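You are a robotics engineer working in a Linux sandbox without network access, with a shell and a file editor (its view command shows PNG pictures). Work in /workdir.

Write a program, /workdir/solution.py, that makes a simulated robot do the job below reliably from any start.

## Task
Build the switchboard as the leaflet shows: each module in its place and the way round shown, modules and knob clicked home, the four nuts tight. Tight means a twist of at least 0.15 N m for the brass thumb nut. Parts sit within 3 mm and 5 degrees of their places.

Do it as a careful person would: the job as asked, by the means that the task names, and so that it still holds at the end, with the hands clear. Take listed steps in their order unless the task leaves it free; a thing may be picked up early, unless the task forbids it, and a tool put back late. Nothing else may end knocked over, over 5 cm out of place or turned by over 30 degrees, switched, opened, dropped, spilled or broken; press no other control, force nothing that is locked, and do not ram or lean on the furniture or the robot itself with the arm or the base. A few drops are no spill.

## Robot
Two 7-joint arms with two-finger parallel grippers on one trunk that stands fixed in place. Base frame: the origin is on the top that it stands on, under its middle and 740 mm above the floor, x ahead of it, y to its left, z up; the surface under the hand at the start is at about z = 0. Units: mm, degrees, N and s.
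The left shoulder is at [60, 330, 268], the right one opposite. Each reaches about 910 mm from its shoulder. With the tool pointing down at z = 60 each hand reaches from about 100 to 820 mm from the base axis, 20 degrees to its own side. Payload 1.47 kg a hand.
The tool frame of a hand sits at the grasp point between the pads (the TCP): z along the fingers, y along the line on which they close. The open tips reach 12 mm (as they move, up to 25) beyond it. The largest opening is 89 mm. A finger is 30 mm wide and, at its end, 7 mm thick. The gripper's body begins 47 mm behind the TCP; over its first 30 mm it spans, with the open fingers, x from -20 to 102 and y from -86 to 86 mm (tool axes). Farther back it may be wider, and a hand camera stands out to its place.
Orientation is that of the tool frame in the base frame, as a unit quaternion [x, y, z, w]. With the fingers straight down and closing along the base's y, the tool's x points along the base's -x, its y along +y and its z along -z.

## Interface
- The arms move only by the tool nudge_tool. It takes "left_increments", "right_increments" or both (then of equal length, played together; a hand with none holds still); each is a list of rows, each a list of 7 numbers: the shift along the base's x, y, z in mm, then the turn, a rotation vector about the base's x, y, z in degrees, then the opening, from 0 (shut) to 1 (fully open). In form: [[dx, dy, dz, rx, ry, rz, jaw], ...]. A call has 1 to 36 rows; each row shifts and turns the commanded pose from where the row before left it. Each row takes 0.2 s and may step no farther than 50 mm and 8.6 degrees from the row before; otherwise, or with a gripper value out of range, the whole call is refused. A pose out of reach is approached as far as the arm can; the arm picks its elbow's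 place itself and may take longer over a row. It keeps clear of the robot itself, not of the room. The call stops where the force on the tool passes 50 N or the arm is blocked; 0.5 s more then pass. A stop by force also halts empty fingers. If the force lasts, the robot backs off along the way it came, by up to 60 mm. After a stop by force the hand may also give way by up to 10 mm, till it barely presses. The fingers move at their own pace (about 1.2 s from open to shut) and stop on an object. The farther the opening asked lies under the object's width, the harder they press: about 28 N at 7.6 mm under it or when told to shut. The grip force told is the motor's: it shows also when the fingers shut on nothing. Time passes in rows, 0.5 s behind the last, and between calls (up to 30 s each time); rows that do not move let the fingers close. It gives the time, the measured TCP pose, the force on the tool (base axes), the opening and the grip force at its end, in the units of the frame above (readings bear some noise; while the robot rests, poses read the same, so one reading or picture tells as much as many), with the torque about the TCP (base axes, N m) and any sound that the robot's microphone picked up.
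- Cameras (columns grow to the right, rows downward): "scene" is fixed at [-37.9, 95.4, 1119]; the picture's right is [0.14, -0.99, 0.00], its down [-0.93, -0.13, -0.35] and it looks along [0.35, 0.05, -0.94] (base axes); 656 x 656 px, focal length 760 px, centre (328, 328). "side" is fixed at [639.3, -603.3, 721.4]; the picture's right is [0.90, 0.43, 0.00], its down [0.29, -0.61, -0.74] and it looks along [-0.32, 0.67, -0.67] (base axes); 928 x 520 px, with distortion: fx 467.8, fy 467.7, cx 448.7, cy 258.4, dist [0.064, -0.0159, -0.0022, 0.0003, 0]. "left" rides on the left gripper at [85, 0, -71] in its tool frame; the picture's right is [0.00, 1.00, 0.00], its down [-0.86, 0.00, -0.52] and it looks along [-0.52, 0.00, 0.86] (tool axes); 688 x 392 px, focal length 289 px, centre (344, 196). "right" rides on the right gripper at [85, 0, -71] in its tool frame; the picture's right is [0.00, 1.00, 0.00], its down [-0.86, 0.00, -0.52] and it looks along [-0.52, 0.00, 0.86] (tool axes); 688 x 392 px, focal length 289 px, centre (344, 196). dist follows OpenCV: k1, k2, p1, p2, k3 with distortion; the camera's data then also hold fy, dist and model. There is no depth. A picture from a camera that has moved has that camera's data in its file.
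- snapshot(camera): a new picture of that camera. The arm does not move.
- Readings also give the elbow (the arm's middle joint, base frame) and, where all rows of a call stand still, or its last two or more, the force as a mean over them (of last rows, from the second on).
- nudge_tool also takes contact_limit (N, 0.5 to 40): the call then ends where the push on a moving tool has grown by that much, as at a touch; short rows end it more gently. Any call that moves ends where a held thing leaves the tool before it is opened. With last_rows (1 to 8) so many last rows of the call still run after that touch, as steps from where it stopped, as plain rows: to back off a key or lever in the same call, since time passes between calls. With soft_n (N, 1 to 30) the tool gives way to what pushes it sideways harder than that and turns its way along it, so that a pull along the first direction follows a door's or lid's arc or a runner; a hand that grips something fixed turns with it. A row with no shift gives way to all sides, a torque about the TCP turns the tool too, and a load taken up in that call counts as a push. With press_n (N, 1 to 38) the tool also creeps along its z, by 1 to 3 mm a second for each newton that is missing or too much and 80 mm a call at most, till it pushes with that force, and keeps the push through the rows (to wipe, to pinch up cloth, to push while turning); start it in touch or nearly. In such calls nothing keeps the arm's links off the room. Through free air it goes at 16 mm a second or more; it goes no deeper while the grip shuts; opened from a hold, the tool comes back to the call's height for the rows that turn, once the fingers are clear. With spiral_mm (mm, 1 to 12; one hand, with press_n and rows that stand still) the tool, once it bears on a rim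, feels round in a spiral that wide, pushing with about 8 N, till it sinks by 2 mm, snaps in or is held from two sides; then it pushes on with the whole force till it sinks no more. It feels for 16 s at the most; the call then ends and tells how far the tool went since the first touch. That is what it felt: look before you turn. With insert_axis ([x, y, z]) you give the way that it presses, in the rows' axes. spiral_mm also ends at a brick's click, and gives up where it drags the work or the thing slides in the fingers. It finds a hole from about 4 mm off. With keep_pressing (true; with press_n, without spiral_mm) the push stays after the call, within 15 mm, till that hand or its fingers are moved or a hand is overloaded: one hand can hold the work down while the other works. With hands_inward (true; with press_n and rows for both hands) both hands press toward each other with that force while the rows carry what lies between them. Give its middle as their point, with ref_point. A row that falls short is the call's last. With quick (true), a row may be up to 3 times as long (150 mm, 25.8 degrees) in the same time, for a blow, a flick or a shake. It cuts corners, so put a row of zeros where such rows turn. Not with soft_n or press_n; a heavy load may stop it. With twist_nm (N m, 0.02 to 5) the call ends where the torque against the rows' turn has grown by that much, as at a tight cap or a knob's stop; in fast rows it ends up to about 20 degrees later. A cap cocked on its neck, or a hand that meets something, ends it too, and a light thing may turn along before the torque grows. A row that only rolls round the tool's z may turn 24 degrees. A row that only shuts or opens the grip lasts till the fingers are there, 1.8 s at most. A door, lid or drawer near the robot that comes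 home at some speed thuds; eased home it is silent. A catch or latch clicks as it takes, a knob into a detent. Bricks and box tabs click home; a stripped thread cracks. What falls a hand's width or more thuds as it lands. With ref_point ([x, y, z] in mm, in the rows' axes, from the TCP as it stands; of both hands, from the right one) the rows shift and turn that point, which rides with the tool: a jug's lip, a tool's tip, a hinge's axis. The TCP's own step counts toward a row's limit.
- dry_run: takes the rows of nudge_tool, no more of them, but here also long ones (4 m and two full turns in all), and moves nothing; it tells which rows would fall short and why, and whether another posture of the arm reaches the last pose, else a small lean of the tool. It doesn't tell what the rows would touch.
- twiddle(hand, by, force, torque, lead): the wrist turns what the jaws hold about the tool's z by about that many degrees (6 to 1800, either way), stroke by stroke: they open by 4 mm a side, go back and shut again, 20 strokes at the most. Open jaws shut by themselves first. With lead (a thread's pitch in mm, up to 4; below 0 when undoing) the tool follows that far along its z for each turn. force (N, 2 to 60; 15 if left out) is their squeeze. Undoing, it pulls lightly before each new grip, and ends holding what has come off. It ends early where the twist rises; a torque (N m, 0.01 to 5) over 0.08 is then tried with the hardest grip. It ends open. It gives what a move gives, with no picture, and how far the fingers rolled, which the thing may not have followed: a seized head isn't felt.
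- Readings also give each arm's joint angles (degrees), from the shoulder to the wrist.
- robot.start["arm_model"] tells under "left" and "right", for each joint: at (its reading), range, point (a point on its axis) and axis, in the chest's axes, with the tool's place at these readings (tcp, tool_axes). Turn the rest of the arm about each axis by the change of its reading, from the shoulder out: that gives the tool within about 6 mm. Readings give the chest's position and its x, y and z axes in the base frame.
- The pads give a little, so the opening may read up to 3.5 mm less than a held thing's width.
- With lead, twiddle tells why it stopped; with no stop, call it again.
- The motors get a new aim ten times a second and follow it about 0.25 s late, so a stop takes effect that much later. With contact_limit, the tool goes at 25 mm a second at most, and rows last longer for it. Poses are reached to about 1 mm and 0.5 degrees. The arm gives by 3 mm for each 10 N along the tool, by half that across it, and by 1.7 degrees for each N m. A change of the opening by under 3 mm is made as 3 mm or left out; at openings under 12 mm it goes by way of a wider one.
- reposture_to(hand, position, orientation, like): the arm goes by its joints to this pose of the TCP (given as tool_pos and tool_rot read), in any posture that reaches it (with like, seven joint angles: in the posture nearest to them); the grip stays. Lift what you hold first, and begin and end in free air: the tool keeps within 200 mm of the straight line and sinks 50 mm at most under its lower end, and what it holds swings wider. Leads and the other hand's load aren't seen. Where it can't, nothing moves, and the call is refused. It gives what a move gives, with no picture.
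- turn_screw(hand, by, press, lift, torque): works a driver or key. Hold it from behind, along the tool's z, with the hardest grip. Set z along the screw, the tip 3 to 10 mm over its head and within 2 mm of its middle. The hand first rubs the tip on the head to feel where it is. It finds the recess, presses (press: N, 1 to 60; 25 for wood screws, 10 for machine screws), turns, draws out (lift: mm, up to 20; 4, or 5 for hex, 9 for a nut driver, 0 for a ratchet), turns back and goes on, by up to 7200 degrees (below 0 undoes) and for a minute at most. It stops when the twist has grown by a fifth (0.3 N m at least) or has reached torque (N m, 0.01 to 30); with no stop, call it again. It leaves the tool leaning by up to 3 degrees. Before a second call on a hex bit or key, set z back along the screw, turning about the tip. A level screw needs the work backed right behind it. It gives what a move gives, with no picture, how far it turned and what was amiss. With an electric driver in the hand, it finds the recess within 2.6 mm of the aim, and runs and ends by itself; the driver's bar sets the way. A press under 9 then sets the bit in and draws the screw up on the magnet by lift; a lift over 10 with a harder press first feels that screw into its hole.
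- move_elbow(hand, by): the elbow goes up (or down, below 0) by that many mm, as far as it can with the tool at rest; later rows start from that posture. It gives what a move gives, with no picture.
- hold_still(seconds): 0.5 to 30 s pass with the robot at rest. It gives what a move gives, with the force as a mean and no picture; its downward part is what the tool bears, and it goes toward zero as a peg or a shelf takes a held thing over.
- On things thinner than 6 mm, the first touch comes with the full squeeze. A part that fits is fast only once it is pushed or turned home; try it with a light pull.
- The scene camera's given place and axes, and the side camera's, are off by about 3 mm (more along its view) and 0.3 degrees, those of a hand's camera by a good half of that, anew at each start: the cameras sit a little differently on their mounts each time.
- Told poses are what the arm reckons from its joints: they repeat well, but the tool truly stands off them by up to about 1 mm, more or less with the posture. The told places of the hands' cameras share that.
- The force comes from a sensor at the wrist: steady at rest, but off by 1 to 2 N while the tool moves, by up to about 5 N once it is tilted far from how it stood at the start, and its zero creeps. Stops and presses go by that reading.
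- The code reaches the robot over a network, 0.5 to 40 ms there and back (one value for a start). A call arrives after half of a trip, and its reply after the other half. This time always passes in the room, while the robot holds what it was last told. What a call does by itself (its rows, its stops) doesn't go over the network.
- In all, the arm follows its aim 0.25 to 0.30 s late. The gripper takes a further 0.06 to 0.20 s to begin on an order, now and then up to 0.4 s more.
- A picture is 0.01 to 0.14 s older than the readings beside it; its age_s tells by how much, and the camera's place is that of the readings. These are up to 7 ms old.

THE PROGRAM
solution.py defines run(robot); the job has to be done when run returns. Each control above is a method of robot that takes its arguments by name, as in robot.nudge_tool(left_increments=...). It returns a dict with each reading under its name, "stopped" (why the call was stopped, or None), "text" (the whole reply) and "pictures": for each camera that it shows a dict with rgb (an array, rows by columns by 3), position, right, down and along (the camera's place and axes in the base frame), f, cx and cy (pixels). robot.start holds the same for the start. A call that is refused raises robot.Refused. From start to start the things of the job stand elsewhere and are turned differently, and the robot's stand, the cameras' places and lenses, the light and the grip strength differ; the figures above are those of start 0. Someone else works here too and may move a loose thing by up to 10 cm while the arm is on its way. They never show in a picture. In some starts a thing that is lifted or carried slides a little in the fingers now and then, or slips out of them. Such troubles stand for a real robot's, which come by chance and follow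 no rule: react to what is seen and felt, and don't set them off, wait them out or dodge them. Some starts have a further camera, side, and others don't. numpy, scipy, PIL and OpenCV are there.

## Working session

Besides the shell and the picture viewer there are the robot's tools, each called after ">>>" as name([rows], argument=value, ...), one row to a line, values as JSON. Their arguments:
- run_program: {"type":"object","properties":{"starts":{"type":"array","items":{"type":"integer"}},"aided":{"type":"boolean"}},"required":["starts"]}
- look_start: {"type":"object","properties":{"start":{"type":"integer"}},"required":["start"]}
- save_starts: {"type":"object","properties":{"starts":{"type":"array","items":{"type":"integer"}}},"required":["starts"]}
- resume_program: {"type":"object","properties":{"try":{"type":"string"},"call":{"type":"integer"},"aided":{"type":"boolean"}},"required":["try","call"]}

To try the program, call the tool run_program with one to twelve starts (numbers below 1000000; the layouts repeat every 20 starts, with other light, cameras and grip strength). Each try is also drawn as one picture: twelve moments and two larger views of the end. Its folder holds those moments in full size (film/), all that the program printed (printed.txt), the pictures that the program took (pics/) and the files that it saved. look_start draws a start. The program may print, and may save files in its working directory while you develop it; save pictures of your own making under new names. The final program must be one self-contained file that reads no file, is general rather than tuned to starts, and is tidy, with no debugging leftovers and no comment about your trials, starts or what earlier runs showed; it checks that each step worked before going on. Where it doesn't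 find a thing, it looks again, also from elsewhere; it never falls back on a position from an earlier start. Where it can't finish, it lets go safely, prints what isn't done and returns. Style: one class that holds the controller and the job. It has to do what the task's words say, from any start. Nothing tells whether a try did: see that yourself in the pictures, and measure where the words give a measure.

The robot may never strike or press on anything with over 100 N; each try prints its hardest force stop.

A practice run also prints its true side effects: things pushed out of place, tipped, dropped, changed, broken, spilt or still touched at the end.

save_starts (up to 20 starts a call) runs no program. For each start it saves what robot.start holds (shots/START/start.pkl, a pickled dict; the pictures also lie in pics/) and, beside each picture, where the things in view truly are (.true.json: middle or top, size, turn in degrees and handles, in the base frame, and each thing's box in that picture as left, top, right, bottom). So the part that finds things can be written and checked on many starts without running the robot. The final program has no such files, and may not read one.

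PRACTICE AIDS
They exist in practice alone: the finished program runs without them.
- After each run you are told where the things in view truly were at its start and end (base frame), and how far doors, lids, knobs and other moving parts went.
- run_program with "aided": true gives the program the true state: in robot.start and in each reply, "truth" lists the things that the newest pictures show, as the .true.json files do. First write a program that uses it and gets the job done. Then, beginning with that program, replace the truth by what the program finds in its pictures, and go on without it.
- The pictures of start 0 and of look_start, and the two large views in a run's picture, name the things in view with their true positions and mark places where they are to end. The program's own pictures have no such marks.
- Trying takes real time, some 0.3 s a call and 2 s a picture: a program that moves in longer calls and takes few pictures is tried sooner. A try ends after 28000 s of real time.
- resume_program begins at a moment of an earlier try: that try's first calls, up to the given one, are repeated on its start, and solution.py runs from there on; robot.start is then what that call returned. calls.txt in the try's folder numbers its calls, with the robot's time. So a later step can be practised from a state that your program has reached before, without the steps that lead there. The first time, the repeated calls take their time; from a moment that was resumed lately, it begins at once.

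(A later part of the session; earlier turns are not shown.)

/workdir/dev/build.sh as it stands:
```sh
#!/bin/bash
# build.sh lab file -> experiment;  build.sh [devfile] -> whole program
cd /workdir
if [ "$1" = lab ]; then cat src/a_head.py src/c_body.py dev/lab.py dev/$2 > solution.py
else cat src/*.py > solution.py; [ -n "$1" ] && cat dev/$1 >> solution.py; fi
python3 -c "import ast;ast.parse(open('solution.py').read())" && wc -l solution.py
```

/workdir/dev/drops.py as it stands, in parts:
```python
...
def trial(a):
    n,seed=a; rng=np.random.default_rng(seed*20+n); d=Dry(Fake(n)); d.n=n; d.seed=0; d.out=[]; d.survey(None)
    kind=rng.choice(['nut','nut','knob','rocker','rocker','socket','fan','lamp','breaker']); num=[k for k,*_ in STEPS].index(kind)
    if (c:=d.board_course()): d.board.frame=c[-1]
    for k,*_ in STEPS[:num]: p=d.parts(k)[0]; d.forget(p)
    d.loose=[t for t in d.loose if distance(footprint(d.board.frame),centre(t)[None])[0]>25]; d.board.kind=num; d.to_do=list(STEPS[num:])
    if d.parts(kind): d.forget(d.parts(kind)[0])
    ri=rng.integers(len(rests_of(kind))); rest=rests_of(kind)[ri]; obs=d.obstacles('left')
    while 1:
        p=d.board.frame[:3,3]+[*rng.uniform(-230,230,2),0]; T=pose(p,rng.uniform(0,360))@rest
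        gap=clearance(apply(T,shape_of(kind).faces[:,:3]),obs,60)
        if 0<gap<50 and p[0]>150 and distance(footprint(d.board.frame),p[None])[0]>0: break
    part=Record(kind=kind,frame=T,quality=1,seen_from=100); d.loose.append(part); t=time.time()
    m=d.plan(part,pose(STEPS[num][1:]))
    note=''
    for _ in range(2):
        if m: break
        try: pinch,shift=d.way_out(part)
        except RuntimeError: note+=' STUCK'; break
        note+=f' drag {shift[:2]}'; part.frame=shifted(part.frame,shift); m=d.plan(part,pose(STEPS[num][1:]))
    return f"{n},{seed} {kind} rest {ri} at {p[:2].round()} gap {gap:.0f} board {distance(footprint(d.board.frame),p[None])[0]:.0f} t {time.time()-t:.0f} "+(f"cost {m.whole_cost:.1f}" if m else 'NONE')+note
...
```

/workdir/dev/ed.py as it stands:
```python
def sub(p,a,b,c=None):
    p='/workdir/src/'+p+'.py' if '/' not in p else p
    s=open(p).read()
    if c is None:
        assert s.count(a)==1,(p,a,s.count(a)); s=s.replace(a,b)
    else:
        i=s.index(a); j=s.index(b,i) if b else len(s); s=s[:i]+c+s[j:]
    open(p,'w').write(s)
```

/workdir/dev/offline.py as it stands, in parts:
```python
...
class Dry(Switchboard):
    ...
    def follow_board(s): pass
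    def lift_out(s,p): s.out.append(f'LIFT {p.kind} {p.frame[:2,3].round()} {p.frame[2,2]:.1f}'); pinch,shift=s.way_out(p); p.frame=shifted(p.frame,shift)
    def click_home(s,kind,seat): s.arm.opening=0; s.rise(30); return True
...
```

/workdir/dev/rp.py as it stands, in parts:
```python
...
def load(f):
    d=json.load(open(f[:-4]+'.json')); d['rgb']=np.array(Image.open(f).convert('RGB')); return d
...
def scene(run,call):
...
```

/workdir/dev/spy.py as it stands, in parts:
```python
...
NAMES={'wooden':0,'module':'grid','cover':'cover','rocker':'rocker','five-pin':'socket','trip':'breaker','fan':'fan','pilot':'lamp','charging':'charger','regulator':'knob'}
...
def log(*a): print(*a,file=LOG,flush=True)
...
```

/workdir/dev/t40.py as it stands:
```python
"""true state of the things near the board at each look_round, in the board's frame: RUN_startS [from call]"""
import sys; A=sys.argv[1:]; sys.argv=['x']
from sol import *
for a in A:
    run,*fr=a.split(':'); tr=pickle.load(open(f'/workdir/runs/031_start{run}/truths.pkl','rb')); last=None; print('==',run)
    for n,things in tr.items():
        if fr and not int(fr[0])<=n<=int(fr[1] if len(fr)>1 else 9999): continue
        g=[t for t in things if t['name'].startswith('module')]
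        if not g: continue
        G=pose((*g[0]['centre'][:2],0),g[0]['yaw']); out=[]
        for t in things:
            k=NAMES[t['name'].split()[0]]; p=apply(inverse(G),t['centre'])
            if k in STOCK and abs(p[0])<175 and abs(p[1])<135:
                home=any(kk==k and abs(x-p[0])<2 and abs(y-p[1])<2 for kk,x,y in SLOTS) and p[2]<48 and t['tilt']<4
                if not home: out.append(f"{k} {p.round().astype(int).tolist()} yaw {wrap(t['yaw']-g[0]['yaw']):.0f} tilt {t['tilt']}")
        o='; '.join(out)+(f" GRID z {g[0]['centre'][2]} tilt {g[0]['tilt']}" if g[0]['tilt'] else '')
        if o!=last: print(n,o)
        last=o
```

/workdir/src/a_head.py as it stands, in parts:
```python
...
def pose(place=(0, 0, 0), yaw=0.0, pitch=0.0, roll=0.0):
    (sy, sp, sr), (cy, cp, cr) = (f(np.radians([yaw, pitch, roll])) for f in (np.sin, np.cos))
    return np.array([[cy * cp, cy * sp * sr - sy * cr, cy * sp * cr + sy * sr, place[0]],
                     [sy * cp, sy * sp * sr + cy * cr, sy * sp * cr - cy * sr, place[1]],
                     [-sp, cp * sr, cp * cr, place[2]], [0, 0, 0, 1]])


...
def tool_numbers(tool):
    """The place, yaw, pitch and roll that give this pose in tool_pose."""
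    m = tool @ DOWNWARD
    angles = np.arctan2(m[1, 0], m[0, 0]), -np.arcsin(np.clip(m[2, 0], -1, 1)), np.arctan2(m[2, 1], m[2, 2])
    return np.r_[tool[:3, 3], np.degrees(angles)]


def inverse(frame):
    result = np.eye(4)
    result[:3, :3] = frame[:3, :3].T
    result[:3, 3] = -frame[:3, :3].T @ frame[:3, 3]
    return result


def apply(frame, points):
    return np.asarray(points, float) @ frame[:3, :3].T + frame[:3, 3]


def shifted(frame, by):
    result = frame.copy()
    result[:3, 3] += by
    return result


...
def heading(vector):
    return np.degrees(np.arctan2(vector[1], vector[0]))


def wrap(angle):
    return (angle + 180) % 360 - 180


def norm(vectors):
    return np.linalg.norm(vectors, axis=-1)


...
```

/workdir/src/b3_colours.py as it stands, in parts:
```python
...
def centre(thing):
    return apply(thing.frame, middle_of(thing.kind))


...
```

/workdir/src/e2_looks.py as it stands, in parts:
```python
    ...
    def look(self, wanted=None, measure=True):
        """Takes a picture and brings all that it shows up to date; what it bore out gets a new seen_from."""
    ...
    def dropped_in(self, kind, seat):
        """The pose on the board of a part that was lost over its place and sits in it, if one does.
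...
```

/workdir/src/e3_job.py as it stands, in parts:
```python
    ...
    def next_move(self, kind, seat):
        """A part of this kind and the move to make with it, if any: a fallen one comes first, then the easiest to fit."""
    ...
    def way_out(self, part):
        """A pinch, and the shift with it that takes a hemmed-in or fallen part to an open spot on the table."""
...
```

```bash
cd /workdir; cat src/b3_colours.py; grep -n "def pinches_of" -A40 src/c_body.py
```

```text
# ---------------------------------------------------------------- finding things by their colours

def colour_features(view):
    return np.log(view.rgb + 4) @ np.float32([[1, -0.5, 1 / 3], [0, 1, 1 / 3], [-1, -0.5, 1 / 3]])


def mat_colour(view):
    """The hue that the mat has in this camera: that of the greenest large part of the picture."""
    hues = colour_features(view)[::3, ::3, :2].reshape(-1, 2)
    return np.median(hues[hues[:, 1] > np.percentile(hues[:, 1], 93) - 0.05], axis=0)


def weigh_colours(view, hue):
    """Adds where the mat is seen, and for each material how much each pixel speaks for it, from -1 to 1."""
    def spread_out(values):
        small = cv2.resize(values, None, fx=1 / 8, fy=1 / 8, interpolation=cv2.INTER_AREA)
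        return cv2.resize(cv2.GaussianBlur(small, (0, 0), 4), values.shape[::-1])

    def like_mat(hues):
        return 1 / (1 + np.square(hues / np.float32([0.11, 0.07])).sum(2) ** 3)

    features = colour_features(view) - np.float32([*hue, 0])
    weights = like_mat(features[..., :2]) * view.usable + np.float32(1e-4)
    features[..., 2] -= spread_out(weights * features[..., 2]) / spread_out(weights)
    dark = 0.5 - np.tanh(5 * (features[..., 2] + 0.95)) / 2
    glare = ((view.rgb[..., ::2].max(2) - 228) / 18).clip(0, 1)
    mat = like_mat(features[..., :2] + features[..., 2:].clip(-0.8, 0) * np.float32([0.09, 0.04])) * (1 - dark) * (1 - glare)
    view.mat = cv2.morphologyEx((mat > 0.5) * view.usable, cv2.MORPH_OPEN, np.ones((7, 7), np.uint8))
    view.foreign, view.evidence = mat < 0.5, np.empty((len(COLOURS), *mat.shape), np.float32)
    for layer, (material, (mean, spread)) in zip(view.evidence, COLOURS.items()):
        alike = 1 / (1 + (np.square((features - np.float32(mean)) / np.float32(spread)).sum(2) / 8) ** 2)
        if material == "black":
            alike = np.maximum(alike, dark * (features[..., 1] > -0.25))
        elif material == "brass":
            alike = np.maximum(alike, 0.7 * (features[..., 2] > 0.8) * (features[..., 0] > 0.18))
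        if material in ("white", "beige", "brass"):
            alike = np.maximum(alike, 0.8 * glare * (view.rgb[..., 1] > 200))
        layer[:] = (1 - mat) * (1.2 * alike - 0.2) - mat
    view.open = view.usable.copy()


def on_level(view, pixels, height):
    """Where the rays through these pixels meet a level; rays that don't are taken very far."""
    rays = np.c_[(pixels - view.centre) / view.focal, np.ones(len(pixels))] @ view.camera[:3, :3].T
    return view.camera[:3, 3] + rays * (height - view.camera[2, 3]) / rays[:, 2:].clip(None, -1e-3)


def support(views, faces, frames):
    """For a shape at each of many poses: the summed evidence under its faces, and their pixels in view and in all."""
    result = np.zeros((3, len(frames)))
    for view in views:
        seen = (inverse(view.camera) @ frames).astype(np.float32)
        turn = seen[:, :3, :3].transpose(0, 2, 1)
        points = faces[:, :3].astype(np.float32) @ turn + seen[:, None, :3, 3]
        facing = -(points * (faces[:, 3:6].astype(np.float32) @ turn)).sum(2)
        areas = faces[:, 6] * facing.clip(0) * view.focal ** 2 / points[..., 2].clip(60) ** 3
        index = pixel_index(view, project(view, points))
        counted = areas * view.open[index]
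        result += [(counted * view.evidence[(faces[:, 7].astype(int), *index)]).sum(1), counted.sum(1), areas.sum(1)]
    return result


def placed(frame, places, yaws):
    """A pose over the origin, brought to each of the places with each of the turns."""
    steps = np.array([[*place, 0, 0, yaw] for yaw in yaws for place in places], float)
    return stepped(frame[None], steps, inverse(frame)[:3, 3])[0].reshape(len(yaws), -1, 4, 4)


def climb(views, kind, frames, steps, keep, samples):
    """Moves each guess toward better support, in ever smaller steps, and keeps the best of them."""
    faces = shape_of(kind).faces
    faces = faces[:samples] * np.r_[np.ones(6), max(1, len(faces) / samples), 1]
    moves = np.vstack([np.zeros(6), np.diag(steps)[steps > 0], -np.diag(steps)[steps > 0]])
    for scale, share in ((1, 1), (1, 1), (1, 0.6), (0.6, 0.6), (0.6, 0.6), (0.4, 0.6), (0.25, 0.6), (0.15, 0)):
        for _ in range(len(moves) // 6):
            tries = stepped(frames, scale * moves, middle_of(kind))
            scores = support(views, faces, tries.reshape(-1, 4, 4))[0].reshape(len(frames), -1)
            frames = tries[np.arange(len(frames)), scores.argmax(1)]
        order = np.argsort(-scores.max(1))[:max(keep, int(len(frames) * share))]
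        frames, best = frames[order], scores[order].max(1)
    return list(zip(best, frames))


def is_usual(kind, frame):
    """Whether the thing stands upright or, being narrow, lies on its side."""
    return frame[2, 2] > 0.9 or (kind in NARROW and abs(frame[2, 0]) > 0.9)


def seen_faces(view, kind, frame):
    shape, eye = shape_of(kind), apply(inverse(frame), view.camera[:3, 3])
    faces = shape.faces[((eye - shape.faces[:, :3]) * shape.faces[:, 3:6]).sum(1) > 0]
    return faces[in_sight(shape, faces[:, :3], eye)]


def discounted(view, things):
    """The view, in which whatever looks like the known things where they are speaks for nothing else."""
    evidence, features = view.evidence.copy(), colour_features(view)
    for thing in things:
        faces = seen_faces(view, thing.kind, thing.frame)
        pixels = project(view, apply(inverse(view.camera) @ thing.frame, faces[:, :3]))
        holes = silhouette(view, apply(thing.frame, shape_of(thing.kind).corners), 0)
        for material in set(faces[:, 7].astype(int)):
            dots = np.zeros_like(view.usable)
            dots[pixel_index(view, pixels[faces[:, 7] == material])] = 1
            if (dots := dots * view.usable).any():
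                mask = cv2.dilate(dots, np.ones((11, 11), np.uint8)) > 0
                unlike = np.square((features[mask] - np.median(features[dots > 0], axis=0)) / (0.12, 0.08, 0.4)).sum(1)
                evidence[:, mask] -= (evidence[:, mask].clip(-0.3) + 0.3) / (1 + unlike ** 2)
                evidence[material, mask] = view.evidence[material, mask].clip(None, 0)
                holes &= cv2.erode(np.uint8(mask), np.ones((7, 7), np.uint8)) == 0
        evidence[MATERIALS.index("black"), holes] = evidence[MATERIALS.index("black"), holes].clip(None, 0)
    return Record(**{**vars(view), "evidence": evidence})


def appraised(views, kind, frame, quality):
    """A thing at this pose, with how well its colours bear it out and how much of it is shown.

    Unusual poses score less, but for those of the round parts, which then show more edges, some of them faint.
    """
    evidence, shown, whole = sum(support([view], seen_faces(view, kind, frame), frame[None])[:, 0] for view in views)
    return Record(kind=kind, frame=frame, quality=quality, match=evidence / (shown + 1), shown=shown / (whole + 1), pixels=shown,
                  score=evidence * quality ** 2 * (1 if is_usual(kind, frame) else {"nut": 1.8, "knob": 1}.get(kind, 0.65)),
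                  seen_from=min(norm(view.camera[:3, 3] - frame[:3, 3]) for view in views))


def knob_as_seen(view, frame):
    """A knob's pose, turned end for end if need be: its bore shows as a dark spot, while its top is plain."""
    seen = inverse(view.camera) @ frame
    facing = unit(inverse(seen)[:3, 3] - middle_of("knob"))[2]
    rings = (project(view, apply(seen, ring(disc(size), KNOB_TOP * (facing > 0)))) for size in (3, 14))
    spot, around = (np.percentile(view.rgb[pixel_index(view, pixels)].mean(1), 20) + 4 for pixels in rings)
    return frame @ pose(UP * KNOB_TOP, roll=180) if abs(facing) > 0.3 and (spot < 0.77 * around) == (facing > 0) else frame


def judged(views, kind, frame, shift, turn, freedom=FLAT):
    frame, quality = fit_in_place(views, kind, frame, np.repeat([shift, turn], 3) * freedom)
    return appraised(views, kind, knob_as_seen(views[0], frame) if kind == "knob" else frame, quality)


def is_sound(thing):
    return min(thing.match, thing.quality) > 0.25 and thing.quality + thing.match / 2 > (0.66 if thing.kind in STOCK else 0.5)


def shows_module(views, kind, frame):
    """Whether the views show the face of a module at this pose, or hardly show that place."""
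    shape = shape_of(kind)
    outline = Record(edges=shape.edges[shape.edges[:, 2] >= CAP_TOP], solids=shape.solids)
    face = shape.faces[(shape.faces[:, 2] >= CAP_TOP) & (shape.faces[:, 5] > 0.9) & (shape.faces[:, 7] != MATERIALS.index("black"))]
    _, quality = align(views, outline, lambda view, v: inverse(view.camera) @ frame @ pose((*v, 0)), (0.7, 0.7), search=False)
    evidence, shown, whole = support(views, face, frame[None])[:, 0]
    return shown < 0.5 * whole or quality + evidence / shown / 2 > 0.52


def centre(thing):
    return apply(thing.frame, middle_of(thing.kind))


def nearest_like(kind, frame, other):
    """Of the poses in which a thing is just as in this one, the nearest to another."""
    turns = range(0, 360, 2) if kind in ROUND else like_turns(kind)
    return min((frame @ pose(yaw=turn) for turn in turns), key=lambda like: norm(difference(like, other)))


def best_of(things):
    return max(things, key=lambda thing: thing.score)


def identified(views, thing, loyalty=1.0):
    """The best of all modules that have this one's outline, each tried every way round.

    While its face is turned away, another kind or way round has to score better by the factor loyalty.
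    """
    thing = best_of(judged(views, thing.kind, shifted(thing.frame, offset), 3, 6 if thing.kind in STOCK else 1.5)
                    for offset in lattice(4, 4))
    if thing.kind not in WIDE + NARROW:
        return thing
    kinds = WIDE if thing.kind in WIDE else NARROW
    turns = range(0, 360, 90 if thing.kind in WIDE and abs(thing.frame[2, 2]) > 0.9 else 180)
    best = best_of(judged(views, kind, frame, 1, 1.5) for kind in kinds for frame in (thing.frame @ pose(yaw=turn) for turn in turns)
                   if frame[2, 2] > -0.5 or abs(apply(frame, shape_of(kind).corners)[:, 2].min()) < 1.5)
    faceless = unit(views[0].camera[:3, 3] - centre(thing)) @ thing.frame[:3, 2] < 0.4
    return thing if faceless and best.score < loyalty * thing.score else best


def recognise(views, place, kinds=STOCK):
    """The small part that best explains what the views show at this place on the table."""
    guesses = []
    for kind in kinds:
        for rest in rests_of(kind):
            yaws = [0] if kind in ROUND and abs(rest[2, 2]) > 0.9 else range(0, 360, 30)
            starts = placed(rest, [place * (1, 1, 0)], yaws)[:, 0]
            score, frame = climb(views, kind, starts, np.repeat([5, 12], 3) * FLAT, 1, 260)[0]
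            guesses.append((score * (1 if is_usual(kind, rest) else 0.75), kind, frame))
    things = []
    for _, kind, frame in sorted(guesses, key=lambda guess: -guess[0])[:7]:
        things += [judged(views, kind, turned(frame, turn, apply(frame, middle_of(kind))), 3, 6) for turn in (0, 180)]
    return identified(views, best_of(things))


def search(views, kind, places, yaws, freedom=FLAT):
    """For each way that a thing can rest, the poses near the places and turns that best explain the views."""
    faces, found = shape_of(kind).faces[:120], []
    steps, samples = ((4, 10), 260) if kind in STOCK else ((12, 6), 1500)
    for rest in rests_of(kind):
        starts = [frames[np.argsort(-support(views, faces, frames)[0])[:3]] for frames in placed(rest, places, yaws)]
        found += climb(views, kind, np.vstack(starts), np.repeat(steps, 3) * freedom, 3, samples)
    return [frame for _, frame in found]


def find_large(views, kind, places, yaws=range(0, 180, 20), freedom=FLAT):
    """The box, a plate or the leaflet."""
    turns = (0,) if kind in (0, "cover", "leaflet") else (0, 180)
    return best_of(judged(views, kind, frame @ pose(yaw=turn), 5, 2, freedom)
                   for frame in search(views, kind, places, yaws, freedom) for turn in turns)


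def tipped(views, kind, frame):
    """The best fit of a thing near this pose; a small one is also tried cocked to each side."""
    tilts = np.vstack([np.zeros(3), *(side * 22 * frame[:3, :3].T for side in (-1, 1) if kind in STOCK)])
    return best_of(judged(views, kind, start, 2.5, 6 if kind in STOCK else 2, ANYHOW)
                   for start in stepped(frame[None], np.c_[0 * tilts, tilts], middle_of(kind))[0])


def find_askew(views, kind, places, known):
    """A thing that has fallen, and may lie at any tilt on the known ones; None unless each view tells of it."""
    telling = [discounted(view, known) for view in views]
    if kind in PLATES:
        found = find_large(telling, kind, places, range(0, 180, 15), ANYHOW)
    else:
        turns = [0] if kind in ROUND else range(0, 360, 90 if kind in WIDE else 180)
        found = best_of(judged(telling, kind, frame @ pose(yaw=turn), 2.5, 6, ANYHOW)
                        for frame in search(telling, kind, places, range(0, 360, 30), ANYHOW) for turn in turns)
        found = best_of(tipped(telling, kind, found.frame @ pose(yaw=turn)) for turn in turns)
    found = judged(views, kind, found.frame, 1.5, 3 if kind in STOCK else 1, ANYHOW)
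    matches = [seen.match for seen in (appraised([view], kind, found.frame, 1) for view in telling) if seen.shown > 0.4]
    return found if is_sound(found) and matches and min(matches) > 0.02 and max(matches) > 0.12 else None


def blobs(view, farthest):
    """The places on the table of what is in view, not the mat and not yet explained; the largest first."""
    spots = cv2.morphologyEx(view.foreign * view.open, cv2.MORPH_OPEN, np.ones((5, 5), np.uint8))
    _, _, stats, pixels = cv2.connectedComponentsWithStats(spots)
    places = on_level(view, pixels[1:], 12)
    ranges = norm(places - view.camera[:3, 3])
    areas = stats[1:, cv2.CC_STAT_AREA] * (apply(inverse(view.camera), places)[:, 2] / view.focal) ** 3 * view.focal / ranges
    return [places[i] for i in np.argsort(-areas) if areas[i] > 170 and ranges[i] < farthest]
225:def pinches_of(part):
226-    """Ways to get some of a part between the fingers, however it lies; first those with most of it facing the pads."""
227-    faces, pinches = moved(shape_of(part.kind), part.frame).faces, []
228-    for yaw, lean, aside, height in product(range(0, 360, 15), (0, -15, -30, 30), (0, -12, 12), (-4, 3, 9)):
229-        tips = tool_pose(centre(part) + UP * height, yaw, lean) @ pose((aside, 0, 0))
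230-        x, y, z = apply(inverse(tips), faces[:, :3]).T
231-        if (between := (np.abs(x) < 15) & (z < -1)).any():
232-            low, high = np.percentile(y[(np.abs(x) < 18) & (z < 3)], (0, 100))
233-            facing, opening = faces[:, 3:6] @ tips[:3, 1], round(high - low) + 9
234-            bite = min(faces[between & (np.abs(y - end) < 2.5) & (side * facing > 0.85), 6].sum() for end, side in ((low, -1), (high, 1)))
235-            pinches.append(Record(tool=off_the_table(tips @ pose((0, (low + high) / 2, -tip_reach(opening))), opening), opening=opening,
236-                                  cost=80 / (bite + 15) + abs(aside) / 30 + abs(lean) / 40 + opening / 100))
237-    return sorted(pinches, key=lambda pinch: pinch.cost)
238-
239-
240-def is_workable(tool):
241-    """Whether the hand leans no farther than it can work."""
242-    return abs(tool[2, 1]) < 0.55 and tool[2, 2] < -0.45 and tool[2, 0] > -0.68
243-
244-
245-def off_the_table(tool, width):
246-    """The pose raised as far as the fingertips need to stay off the table."""
247-    return shifted(tool, UP * max(0, 1.5 - apply(tool, hand_points(round(width))[0])[:, 2].min()))
```

```bash
cd /workdir/dev; ./build.sh; python - <<'EOF'
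from ed import *
sub('./offline.py',"pinch,shift=s.way_out(p); p.frame=shifted(p.frame,shift)","hand,pinch,shift=s.way_out(p); p.frame=shifted(p.frame,shift)")
sub('./drops.py',"try: pinch,shift=d.way_out(part)","try: hand,pinch,shift=d.way_out(part)")
sub('./drops.py',"drag {shift[:2]}","drag {shift[:2].round()}")
EOF
cat spy.py | head -100; OMP_NUM_THREADS=1 python t40.py 41 42 43 44 45 46 48 52 58 | cut -c1-150
```

```text
1951 solution.py


# ======== development only
import pickle, time, traceback, os, json
RESUME = None
STOP_AFTER = None
NAMES={'wooden':0,'module':'grid','cover':'cover','rocker':'rocker','five-pin':'socket','trip':'breaker','fan':'fan','pilot':'lamp','charging':'charger','regulator':'knob'}
LOOKS={}
LOG=open('log.txt','w')
def F(a,n=1): return ' '.join(f'{v:.{n}f}' for v in np.ravel(a))
def log(*a): print(*a,file=LOG,flush=True)
class Wrap:
    def __init__(s,r): s.r=r; s.n=0; s.start=r.start; s.Refused=r.Refused; s.truth=r.start.get('truth'); s.clock=0
    def __getattr__(s,name):
        def call(**k):
            try: out=getattr(s.r,name)(**k)
            except s.r.Refused as e:
                s.n+=1; log(f'  #{s.n} {name} REFUSED {e}'); raise
            s.n+=1; s.clock=out.get('clock',s.clock)
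            if out.get('truth'): s.truth=out['truth']
            if name=='snapshot': log(f'  #{s.n} snapshot'); return out
            h=k.get('hand') or ('left' if 'left_increments' in k else 'right')
            T=pose(out[h+'_tool_pos']); T[:3,:3]=Rotation.from_quat(out[h+'_tool_rot']).as_matrix()
            opts={a:b for a,b in k.items() if a not in('hand','position','like','orientation') and 'incr' not in a}
            log(f"  #{s.n} {s.clock:.0f}s {name[:5]} {h[0]} {F(tool_numbers(T))} F {F(out[h+'_contact_force'])} T {F(out[h+'_ft_torque'],2)} w {out[h+'_width']} g {out[h+'_gripper_force']}",
                opts or '', out['stopped'] or '', out.get('heard') or '', out.get('fingers rolled') or '')
            return out
        return call
class Spy(Switchboard):
    def err(s,kind,frame):
        tr=s.robot.truth
        if not tr: return ''
        tr=tr['things'] if isinstance(tr,dict) else tr
        k=0 if isinstance(kind,int) else kind
        P=shape_of(k).corners; c=apply(frame,(P.min(0)+P.max(0))/2)
        ts=[t for t in tr if NAMES.get(t['name'].split()[0])==k]
        if not ts: return 'no truth'
        t=min(ts,key=lambda t:norm(np.array(t['centre'])-c))
        return f"err {F(c-t['centre'])} yaw {wrap(heading(frame[:,0])-t['yaw']):.1f} tilt {t['tilt']}"
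    def tell(s,t): log(f"    {t.kind} at {F(tool_numbers(t.frame@DOWNWARD))} q {t.quality:.2f} m {getattr(t,'match',0):.2f} from {t.seen_from:.0f} {s.err(t.kind,t.frame)}")
    def survey(s,h):
        if RESUME:
            st=pickle.load(open(RESUME,'rb')); vars(s).update({**dict(level_board=None,doubts=0,jolted=True,to_do=list(STEPS[st['board'].kind:])),**st}); s.arm=s.arms[s.hand]; s.arm.aim=s.tool(); return True
        super().survey(h)
        for t in [s.leaflet,s.board]+s.loose: s.tell(t)
        for h,a in s.arms.items(): log('mount',h,F(difference(np.eye(4),a.mount),2))
        log('table',F(s.table)); return True
    def state(s): return {k:v for k,v in vars(s).items() if k not in('robot','readings','arm')}
    def look(s,wanted=None,measure=True):
        before={id(t):t.frame for t in s.loose+[s.board]}; old=list(s.loose)
        LOOKS[s.robot.n+1]=pickle.dumps({**s.state(),'readings':{k:v for k,v in s.readings.items() if k.startswith(HANDS)}})
        try: r=super().look(wanted,measure)
        finally:
            for t in [s.board]+s.loose:
                if before.get(id(t)) is not t.frame: s.tell(t)
            for t in old:
                if all(t is not o for o in s.loose): log('    gone',t.kind,F(t.frame[:3,3]))
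            if not measure: log('    close: m',round(s.board.match,2),'seen' if s.board.seen_from<np.inf else 'UNSEEN')
            elif s.held: log('    grip',F(difference(inverse(s.held.grasp.tool),s.held.grip)),'part z',F(s.held.grip[:3,3]),s.err(s.held.kind,s.tool()@s.held.grip))
        return r
    def do_step(s,kind,seat):
        if STOP_AFTER is not None and s.board.kind>=STOP_AFTER: raise KeyboardInterrupt
        pickle.dump(s.state(),open(f'state_{s.robot.n}.pkl','wb'))
        log(f'STEP {s.board.kind} {kind} after call {s.robot.n} cpu {time.process_time():.0f}')
        try: return super().do_step(kind,seat)
        except Exception as e: log('SETBACK',repr(e)); raise
    def dropped_in(s,k,seat):
        r=super().dropped_in(k,seat)
        if r is not None: log('  DROPPED IN')
        return r
    def inspect(s,k,place):
        log('  inspect',k,F(place,0)); f=s.fallen; super().inspect(k,place)
        if s.fallen is not f: log('  FALLEN'); s.tell(s.fallen)
    def check_modules(s):
        log('  CHECK MODULES'); r=super().check_modules(); log('  to do',[STEPS.index(t) for t in s.to_do]); return r
    def slide_board(s,c):
        log('  slide',F(difference(s.board.frame,c[-1]))); return super().slide_board(c)
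    def get_clear(s):
        try: return super().get_clear()
        except Exception as e: log('SETBACK clear',repr(e)); raise
    def pick(s,m):
        log(f"  move {m.hand} cost {m.whole_cost:.2f} {m.stage} from {F(tool_numbers(m.part.frame@m.grasp.tool),0)} to {F(tool_numbers(m.frame@m.grasp.tool),0)}"); super().pick(m)
def run(robot):
    if RESUME:
        s=Spy.__new__(Spy); s.robot=Wrap(robot); s.readings=robot.start; s.survey(None); s.held=None
    else: s=Spy(Wrap(robot))
    try: s.build()
    except KeyboardInterrupt: pass
    except Exception: print(traceback.format_exc()[-700:]); log(traceback.format_exc())
    pickle.dump(LOOKS,open('looks.pkl','wb'))
    log('END',s.faults,'cpu',time.process_time())
== 41
225 socket [96, 3, 60] yaw -1 tilt 0
366 rocker [-34, 38, 54] yaw 0 tilt 25
399 rocker [-34, 39, 54] yaw 0 tilt 25
767 rocker [-27, 118, 11] yaw 29 tilt 83; rocker [-55, -50, 72] yaw 12 tilt 0
== 42
166 socket [-50, -36, 61] yaw 16 tilt 88
200 socket [-47, -35, 60] yaw 15 tilt 85
508 rocker [79, -36, 55] yaw 0 tilt 27
596 rocker [79, -39, 54] yaw 0 tilt 25
== 43
174 rocker [-170, -61, 11] yaw -22 tilt 83; socket [50, -38, 58] yaw -2 tilt 19; rocker [-169, 89, 11] yaw -161 tilt 83
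185 rocker [-170, -61, 11] yaw -22 tilt 83; socket [49, -37, 53] yaw 0 tilt 28; rocker [-169, 89, 11] yaw -161 tilt 83
339 rocker [-171, -61, 11] yaw -22 tilt 83; socket [48, -37, 53] yaw 0 tilt 28; rocker [-170, 88, 11] yaw -161 tilt 83
== 44
177 socket [44, -39, 57] yaw 85 tilt 79
220 socket [43, -37, 57] yaw 84 tilt 78
265 
516 rocker [56, 38, 54] yaw -1 tilt 26
571 rocker [56, 39, 54] yaw 0 tilt 25
632 rocker [56, 38, 54] yaw 0 tilt 25
== 45
155 fan [-1, 36, 63] yaw -10 tilt 38
157 fan [2, 37, 64] yaw 5 tilt 19
167 fan [3, 37, 63] yaw 4 tilt 12
386 rocker [62, 35, 57] yaw 11 tilt 83
626 rocker [-168, -35, 16] yaw -28 tilt 0
730 knob [33, -7, 59] yaw -180 tilt 90
== 46
149 fan [0, 37, 57] yaw 0 tilt 27
160 fan [0, 41, 56] yaw 0 tilt 25
170 fan [0, 40, 56] yaw 0 tilt 25
468 rocker [69, 8, 60] yaw -90 tilt 74
626 rocker [-86, -34, 62] yaw -1 tilt 0
730 knob [-31, 1, 54] yaw -133 tilt 180
== 48
203 socket [45, -38, 52] yaw 0 tilt 26
271 socket [45, -36, 52] yaw 0 tilt 25
339 socket [44, -36, 52] yaw 0 tilt 25
586 socket [46, -36, 52] yaw 0 tilt 25; rocker [83, 69, 62] yaw -1 tilt 0
712 socket [44, -36, 52] yaw 0 tilt 25; rocker [-83, -12, 62] yaw -23 tilt 0
804 socket [44, -37, 52] yaw 0 tilt 25
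831 socket [44, -36, 52] yaw 0 tilt 25
858 socket [46, -36, 52] yaw 0 tilt 25
893 socket [46, -36, 52] yaw 0 tilt 25; knob [17, 3, 59] yaw 175 tilt 87
925 socket [46, -36, 52] yaw 0 tilt 25; knob [16, 3, 59] yaw -175 tilt 90
955 socket [46, -36, 52] yaw 0 tilt 25; knob [-30, -97, 14] yaw -43 tilt 125
== 52
127 fan [0, 36, 58] yaw -180 tilt 28
139 fan [0, 40, 56] yaw -180 tilt 25
432 rocker [56, 37, 54] yaw 0 tilt 26
521 rocker [56, 36, 54] yaw -180 tilt 25
570 rocker [54, 38, 59] yaw 1 tilt 23
582 rocker [55, 37, 59] yaw 2 tilt 22
706 rocker [-78, -37, 54] yaw 0 tilt 27
790 breaker [-79, 36, 48] yaw 0 tilt 2; rocker [-111, -47, 62] yaw 89 tilt 0
888 breaker [-79, 36, 48] yaw 1 tilt 2; knob [23, 1, 59] yaw 21 tilt 87
918 breaker [-79, 36, 48] yaw 1 tilt 2
967 breaker [-79, 36, 48] yaw 1 tilt 2; knob [0, 37, 64] yaw 116 tilt 0
== 58
113 charger [0, -38, 53] yaw 0 tilt 18
200 charger [0, -38, 53] yaw 0 tilt 16
290 charger [-1, -38, 53] yaw 0 tilt 15
322 charger [0, -38, 53] yaw 0 tilt 17
421 fan [5, 56, 65] yaw 178 tilt 0; charger [0, -39, 53] yaw 0 tilt 16
432 fan [10, 59, 65] yaw -172 tilt 0; charger [0, -39, 53] yaw 0 tilt 16
500 socket [-45, 35, 63] yaw 23 tilt 21; charger [0, -38, 53] yaw 0 tilt 18
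506 socket [-39, 48, 65] yaw 69 tilt 23; charger [0, -38, 53] yaw 0 tilt 17
582 charger [0, -38, 53] yaw 0 tilt 17
648 charger [0, -39, 53] yaw 0 tilt 17; rocker [-37, 33, 63] yaw -2 tilt 45
```

```bash
cd /workdir/dev; cat > t43.py <<'EOF'
"""replay dropped_in at each place where it looked: RUN S..."""
import sys; A=sys.argv[1:]; sys.argv=['x']
from rp import *
from multiprocessing import Pool
cv2.setNumThreads(1)
def upgrade(s):
    s.first_yaws=cycle((0,15,30)); s.vain_searches=0; s.failures=[]; return s
def cases(run):
    L=open(f'/workdir/runs/{run}/log.txt').read().split('\n'); tr=pickle.load(open(f'/workdir/runs/{run}/truths.pkl','rb')); out=[]
    for i,l in enumerate(L):
        if l.startswith('STEP'):
            sn=[]
            for m in L[i+1:]:
                if m.startswith(('STEP','  inspect','  move')) or len(sn)==2: break
                if m.endswith(' snapshot'): sn.append(int(m.split()[0][1:]))
            if len(sn)==2 and all(c in tr for c in sn): out.append((run,sn))
    return out
def one(a):
    run,sn=a; views=[]; t=time.time()
    for c in sn:
        s,pic=scene(run,c); upgrade(s); views.append(s.look())
    kind,*place=s.to_do[0]; seat=pose(place); s.look_round=lambda p,h: views; s.lost_at=(s.board.frame@seat)[:3,3]
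    tr=pickle.load(open(f'/workdir/runs/{run}/truths.pkl','rb'))[sn[-1]]
    ts=[x for x in tr if NAMES.get(x['name'].split()[0])==kind]; G=s.board.frame@seat
    tt=min(ts,key=lambda x:norm((x['centre']-G[:3,3])[:2])) if ts else None
    desc=f"true {apply(inverse(G),tt['centre']).round().astype(int).tolist()} yaw {wrap(tt['yaw']-heading(G[:,0])):.0f} tilt {tt['tilt']}" if tt else 'no truth'
    f0=s.fallen; t=time.time(); r=s.dropped_in(kind,seat); res='IN' if r is not None else '-'
    if s.fallen is not f0:
        p=s.fallen; res=f"FALLEN {apply(inverse(G),centre(p)).round().astype(int).tolist()} yaw {wrap(heading(p.frame[:,0])-heading(G[:,0])):.0f} tilt {np.degrees(np.arccos(p.frame[2,2])):.0f} q {p.quality:.2f} m {p.match:.2f}"
        try:
            part,m=s.next_move(kind,seat)
            if m: res+=f' plan {m.stage} {m.whole_cost:.1f}'
            else: h,pi,sh=s.way_out(part); res+=f" pinch {h[0]} {tool_numbers(inverse(G)@pi.tool).round().astype(int).tolist()} w{pi.opening} c{pi.cost:.1f}"
        except RuntimeError as e: res+=' STUCK'
    return f"{run[-2:]}@{sn[0]} {kind} d{s.doubts} {desc} -> {res} t{time.time()-t:.0f}"
if __name__=='__main__':
    for r in Pool(2).imap(one,[c for a in A[1:] for c in cases(f'{A[0]}_start{a}')]): print(r,flush=True)
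EOF
OMP_NUM_THREADS=1 timeout 570 python t43.py 031 41 42 43 44 45 46 48 49 51 52 56 58 2>&1 | cut -c1-190
```

```text
41@366 rocker d0 true [-1, 2, 26] yaw 0 tilt 25 -> FALLEN [-1, 2, 27] yaw -0 tilt 25 q 0.57 m 0.70 pinch r [-1, 2, 60, -89, 0, 0] w32 c0.7 t2
41@399 rocker d0 true [-2, 12, 26] yaw -2 tilt 25 -> - t1
41@767 rocker d0 true [24, -14, 44] yaw 12 tilt 0 -> - t1
42@166 socket d0 true [-4, 2, 33] yaw 16 tilt 88 -> - t1
42@200 socket d0 true [-1, 2, 32] yaw 15 tilt 85 -> - t1
43@174 socket d0 true [4, -1, 30] yaw -2 tilt 19 -> FALLEN [3, -3, 32] yaw -2 tilt 18 q 0.63 m 0.83 plan fit 1.3 t1
43@185 socket d0 true [4, 0, 25] yaw -0 tilt 28 -> FALLEN [2, 0, 26] yaw -0 tilt 27 q 0.63 m 0.82 plan fit 1.3 t1
43@196 socket d0 true [4, 0, 25] yaw -0 tilt 28 -> FALLEN [2, -1, 27] yaw -0 tilt 27 q 0.66 m 0.89 plan fit 1.3 t1
43@207 socket d0 true [4, 0, 25] yaw -0 tilt 28 -> FALLEN [2, 0, 25] yaw -0 tilt 24 q 0.56 m 0.85 plan fit 1.4 t1
43@218 socket d0 true [4, 0, 25] yaw -0 tilt 28 -> FALLEN [3, 0, 26] yaw -1 tilt 27 q 0.65 m 0.83 plan fit 1.3 t1
43@229 socket d0 true [4, 0, 25] yaw -0 tilt 28 -> FALLEN [3, -1, 27] yaw -0 tilt 27 q 0.65 m 0.94 plan fit 1.3 t1
43@240 socket d0 true [4, 0, 25] yaw -0 tilt 28 -> FALLEN [3, 0, 27] yaw -0 tilt 27 q 0.64 m 0.92 plan fit 1.3 t1
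43@251 socket d0 true [4, 0, 25] yaw -0 tilt 28 -> FALLEN [3, 0, 26] yaw -0 tilt 27 q 0.65 m 0.82 plan fit 1.3 t1
43@262 socket d0 true [4, 0, 25] yaw -0 tilt 28 -> FALLEN [3, 0, 27] yaw -0 tilt 27 q 0.63 m 0.87 plan fit 1.3 t1
43@273 socket d0 true [4, 0, 25] yaw -0 tilt 28 -> FALLEN [2, 0, 26] yaw -0 tilt 24 q 0.58 m 0.93 plan fit 1.4 t1
43@284 socket d0 true [4, 0, 25] yaw -0 tilt 28 -> FALLEN [3, 0, 27] yaw -0 tilt 26 q 0.62 m 0.76 plan fit 1.3 t1
43@295 socket d0 true [4, 0, 25] yaw -0 tilt 28 -> FALLEN [3, 0, 27] yaw -0 tilt 27 q 0.63 m 0.87 plan fit 1.3 t1
43@306 socket d0 true [4, 0, 25] yaw -0 tilt 28 -> FALLEN [2, 0, 26] yaw -0 tilt 24 q 0.55 m 0.90 plan fit 1.3 t1
43@317 socket d0 true [4, 0, 25] yaw -0 tilt 28 -> FALLEN [3, 0, 27] yaw -0 tilt 27 q 0.64 m 0.84 plan fit 1.3 t1
43@328 socket d0 true [4, 0, 25] yaw -0 tilt 28 -> FALLEN [3, 0, 27] yaw -0 tilt 27 q 0.61 m 0.93 plan fit 1.3 t1
43@339 socket d0 true [4, 0, 25] yaw -0 tilt 28 -> FALLEN [3, 0, 26] yaw -0 tilt 24 q 0.57 m 0.83 plan fit 1.4 t1
43@350 socket d0 true [4, 0, 25] yaw -0 tilt 28 -> FALLEN [3, 0, 27] yaw -0 tilt 27 q 0.65 m 0.80 plan fit 1.3 t1
43@361 socket d0 true [4, 0, 25] yaw -0 tilt 28 -> FALLEN [2, -1, 26] yaw -0 tilt 23 q 0.56 m 0.89 plan fit 1.3 t1
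43@372 socket d0 true [4, 0, 25] yaw -0 tilt 28 -> FALLEN [2, 0, 27] yaw -0 tilt 24 q 0.60 m 0.86 plan fit 1.3 t1
43@383 socket d0 true [4, 0, 25] yaw -0 tilt 28 -> FALLEN [3, 0, 27] yaw -0 tilt 27 q 0.66 m 0.90 plan fit 1.3 t1
43@394 socket d0 true [4, 0, 25] yaw -0 tilt 28 -> FALLEN [3, -1, 27] yaw -0 tilt 27 q 0.65 m 0.94 plan fit 1.3 t1
43@405 socket d0 true [4, 0, 25] yaw -0 tilt 28 -> FALLEN [3, 0, 25] yaw -0 tilt 24 q 0.56 m 0.92 plan fit 1.4 t1
43@416 socket d0 true [4, 0, 25] yaw -0 tilt 28 -> FALLEN [3, 0, 27] yaw -0 tilt 27 q 0.65 m 0.80 plan fit 1.3 t2
44@220 socket d0 true [1, -2, 29] yaw 84 tilt 78 -> - t1
44@236 socket d0 true [1, -2, 29] yaw 84 tilt 78 -> - t1
44@516 rocker d0 true [0, 2, 26] yaw -1 tilt 26 -> - t1
44@571 rocker d0 true [0, 2, 26] yaw 0 tilt 25 -> - t1
44@586 rocker d0 true [0, 2, 26] yaw 0 tilt 25 -> - t1
44@632 rocker d0 true [3, 11, 26] yaw 2 tilt 25 -> - t1
45@155 fan d0 true [3, -1, 36] yaw 5 tilt 19 -> - t1
45@167 fan d0 true [4, 0, 35] yaw 4 tilt 12 -> - t1
45@730 knob d0 true [32, -41, 3] yaw -180 tilt 90 -> - t1
46@149 fan d0 true [1, 0, 29] yaw 0 tilt 27 -> FALLEN [1, 0, 26] yaw 0 tilt 26 q 0.52 m 0.95 plan put 2.8 t1
46@160 fan d0 true [1, 3, 28] yaw 0 tilt 25 -> FALLEN [0, 3, 26] yaw 0 tilt 24 q 0.58 m 0.95 plan put 2.8 t1
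46@468 rocker d0 true [-22, -2, 16] yaw -0 tilt 0 -> - t1
46@626 rocker d0 true [-7, 0, 34] yaw -1 tilt 0 -> - t1
46@730 knob d0 true [-31, -35, -2] yaw -133 tilt 180 -> - t1
48@203 socket d0 true [1, -1, 24] yaw 0 tilt 26 -> FALLEN [0, 1, 27] yaw -0 tilt 26 q 0.69 m 0.88 plan put 3.2 t2
48@271 socket d1 true [1, -1, 24] yaw 0 tilt 25 -> FALLEN [-1, 2, 27] yaw -1 tilt 13 q 0.50 m 0.85 plan fit 1.5 t1
48@339 socket d2 true [1, -1, 24] yaw 0 tilt 25 -> FALLEN [1, 1, 26] yaw -0 tilt 24 q 0.72 m 0.84 plan put 3.2 t1
48@712 rocker d0 true [-2, 26, 34] yaw -23 tilt 0 -> - t1
48@804 rocker d1 true [1, -1, 16] yaw 0 tilt 0 -> FALLEN [-1, 0, 18] yaw -0 tilt 7 q 0.54 m 0.82 plan fit 1.4 t1
48@835 rocker d1 true [2, -1, 18] yaw 0 tilt 2 -> IN t1
48@858 rocker d2 true [2, -1, 18] yaw 0 tilt 2 -> IN t1
48@925 knob d0 true [17, -35, 3] yaw -175 tilt 90 -> - t0
49@169 socket d0 true [6, -26, 32] yaw 71 tilt 180 -> - t1
49@540 rocker d0 true [-31, -3, 29] yaw -15 tilt 83 -> - t1
49@684 knob d0 true [7, -37, 3] yaw -39 tilt 87 -> - t0
51@153 socket d0 true [5, 1, 29] yaw 82 tilt 77 -> - t1
51@373 rocker d0 true [19, 8, 44] yaw 2 tilt 0 -> - t1
51@631 rocker d0 true [26, 0, 29] yaw 14 tilt 83 -> - t1
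51@710 knob d0 true [-17, 62, -43] yaw -167 tilt 87 -> - t1
52@127 fan d0 true [1, 0, 30] yaw -180 tilt 28 -> FALLEN [0, -1, 28] yaw -0 tilt 27 q 0.68 m 0.94 plan put 2.6 t1
52@139 fan d0 true [1, 4, 28] yaw -180 tilt 25 -> FALLEN [0, 3, 25] yaw 0 tilt 24 q 0.66 m 0.92 plan put 2.8 t1
52@150 fan d0 true [1, 4, 28] yaw -180 tilt 25 -> FALLEN [0, 3, 24] yaw 0 tilt 25 q 0.66 m 0.91 plan put 2.8 t1
52@161 fan d0 true [2, 3, 28] yaw -180 tilt 25 -> FALLEN [1, 2, 24] yaw -0 tilt 15 q 0.50 m 0.89 plan fit 1.7 t1
52@432 rocker d0 true [0, 0, 26] yaw 0 tilt 26 -> FALLEN [0, 1, 24] yaw 0 tilt 25 q 0.50 m 0.87 pinch r [1, -11, 58, -83, 0, 0] w34 c1.5 t2
52@521 rocker d0 true [1, -2, 26] yaw 179 tilt 25 -> FALLEN [1, -1, 25] yaw -1 tilt 24 q 0.51 m 0.78 pinch r [1, -1, 58, -85, 0, 0] w34 c1.0 t2
52@570 rocker d0 true [3, 2, 31] yaw 3 tilt 23 -> FALLEN [2, 2, 32] yaw 3 tilt 22 q 0.64 m 0.97 plan fit 1.2 t1
52@582 rocker d0 true [3, 2, 31] yaw 4 tilt 22 -> FALLEN [2, 3, 30] yaw 3 tilt 22 q 0.62 m 0.95 plan fit 1.3 t1
52@593 rocker d0 true [3, 2, 31] yaw 4 tilt 22 -> FALLEN [3, 3, 30] yaw 3 tilt 22 q 0.65 m 0.88 plan fit 1.3 t1
52@706 rocker d0 true [1, -1, 26] yaw 0 tilt 27 -> FALLEN [0, 0, 25] yaw 0 tilt 26 q 0.58 m 0.93 pinch r [0, 0, 58, -88, 0, 0] w32 c0.8 t2
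52@790 rocker d0 true [10, 58, 18] yaw 2 tilt 1 -> - t1
52@888 knob d0 true [23, -37, 3] yaw 21 tilt 87 -> - t0
56@162 fan d0 true [-19, -3, 37] yaw -8 tilt 0 -> - t1
56@429 rocker d0 true [49, 94, -17] yaw 159 tilt 83 -> - t0
58@113 charger d0 true [-2, -7, 25] yaw -1 tilt 18 -> - t1
58@200 charger d1 true [-2, -7, 25] yaw 0 tilt 16 -> - t1
58@290 charger d2 true [-2, -7, 25] yaw 0 tilt 15 -> - t1
58@322 charger d2 true [-2, -7, 25] yaw -1 tilt 17 -> - t1
58@421 fan d0 true [3, 18, 37] yaw 178 tilt 0 -> - t1
58@648 rocker d0 true [-5, -5, 35] yaw -2 tilt 45 -> - t1
```

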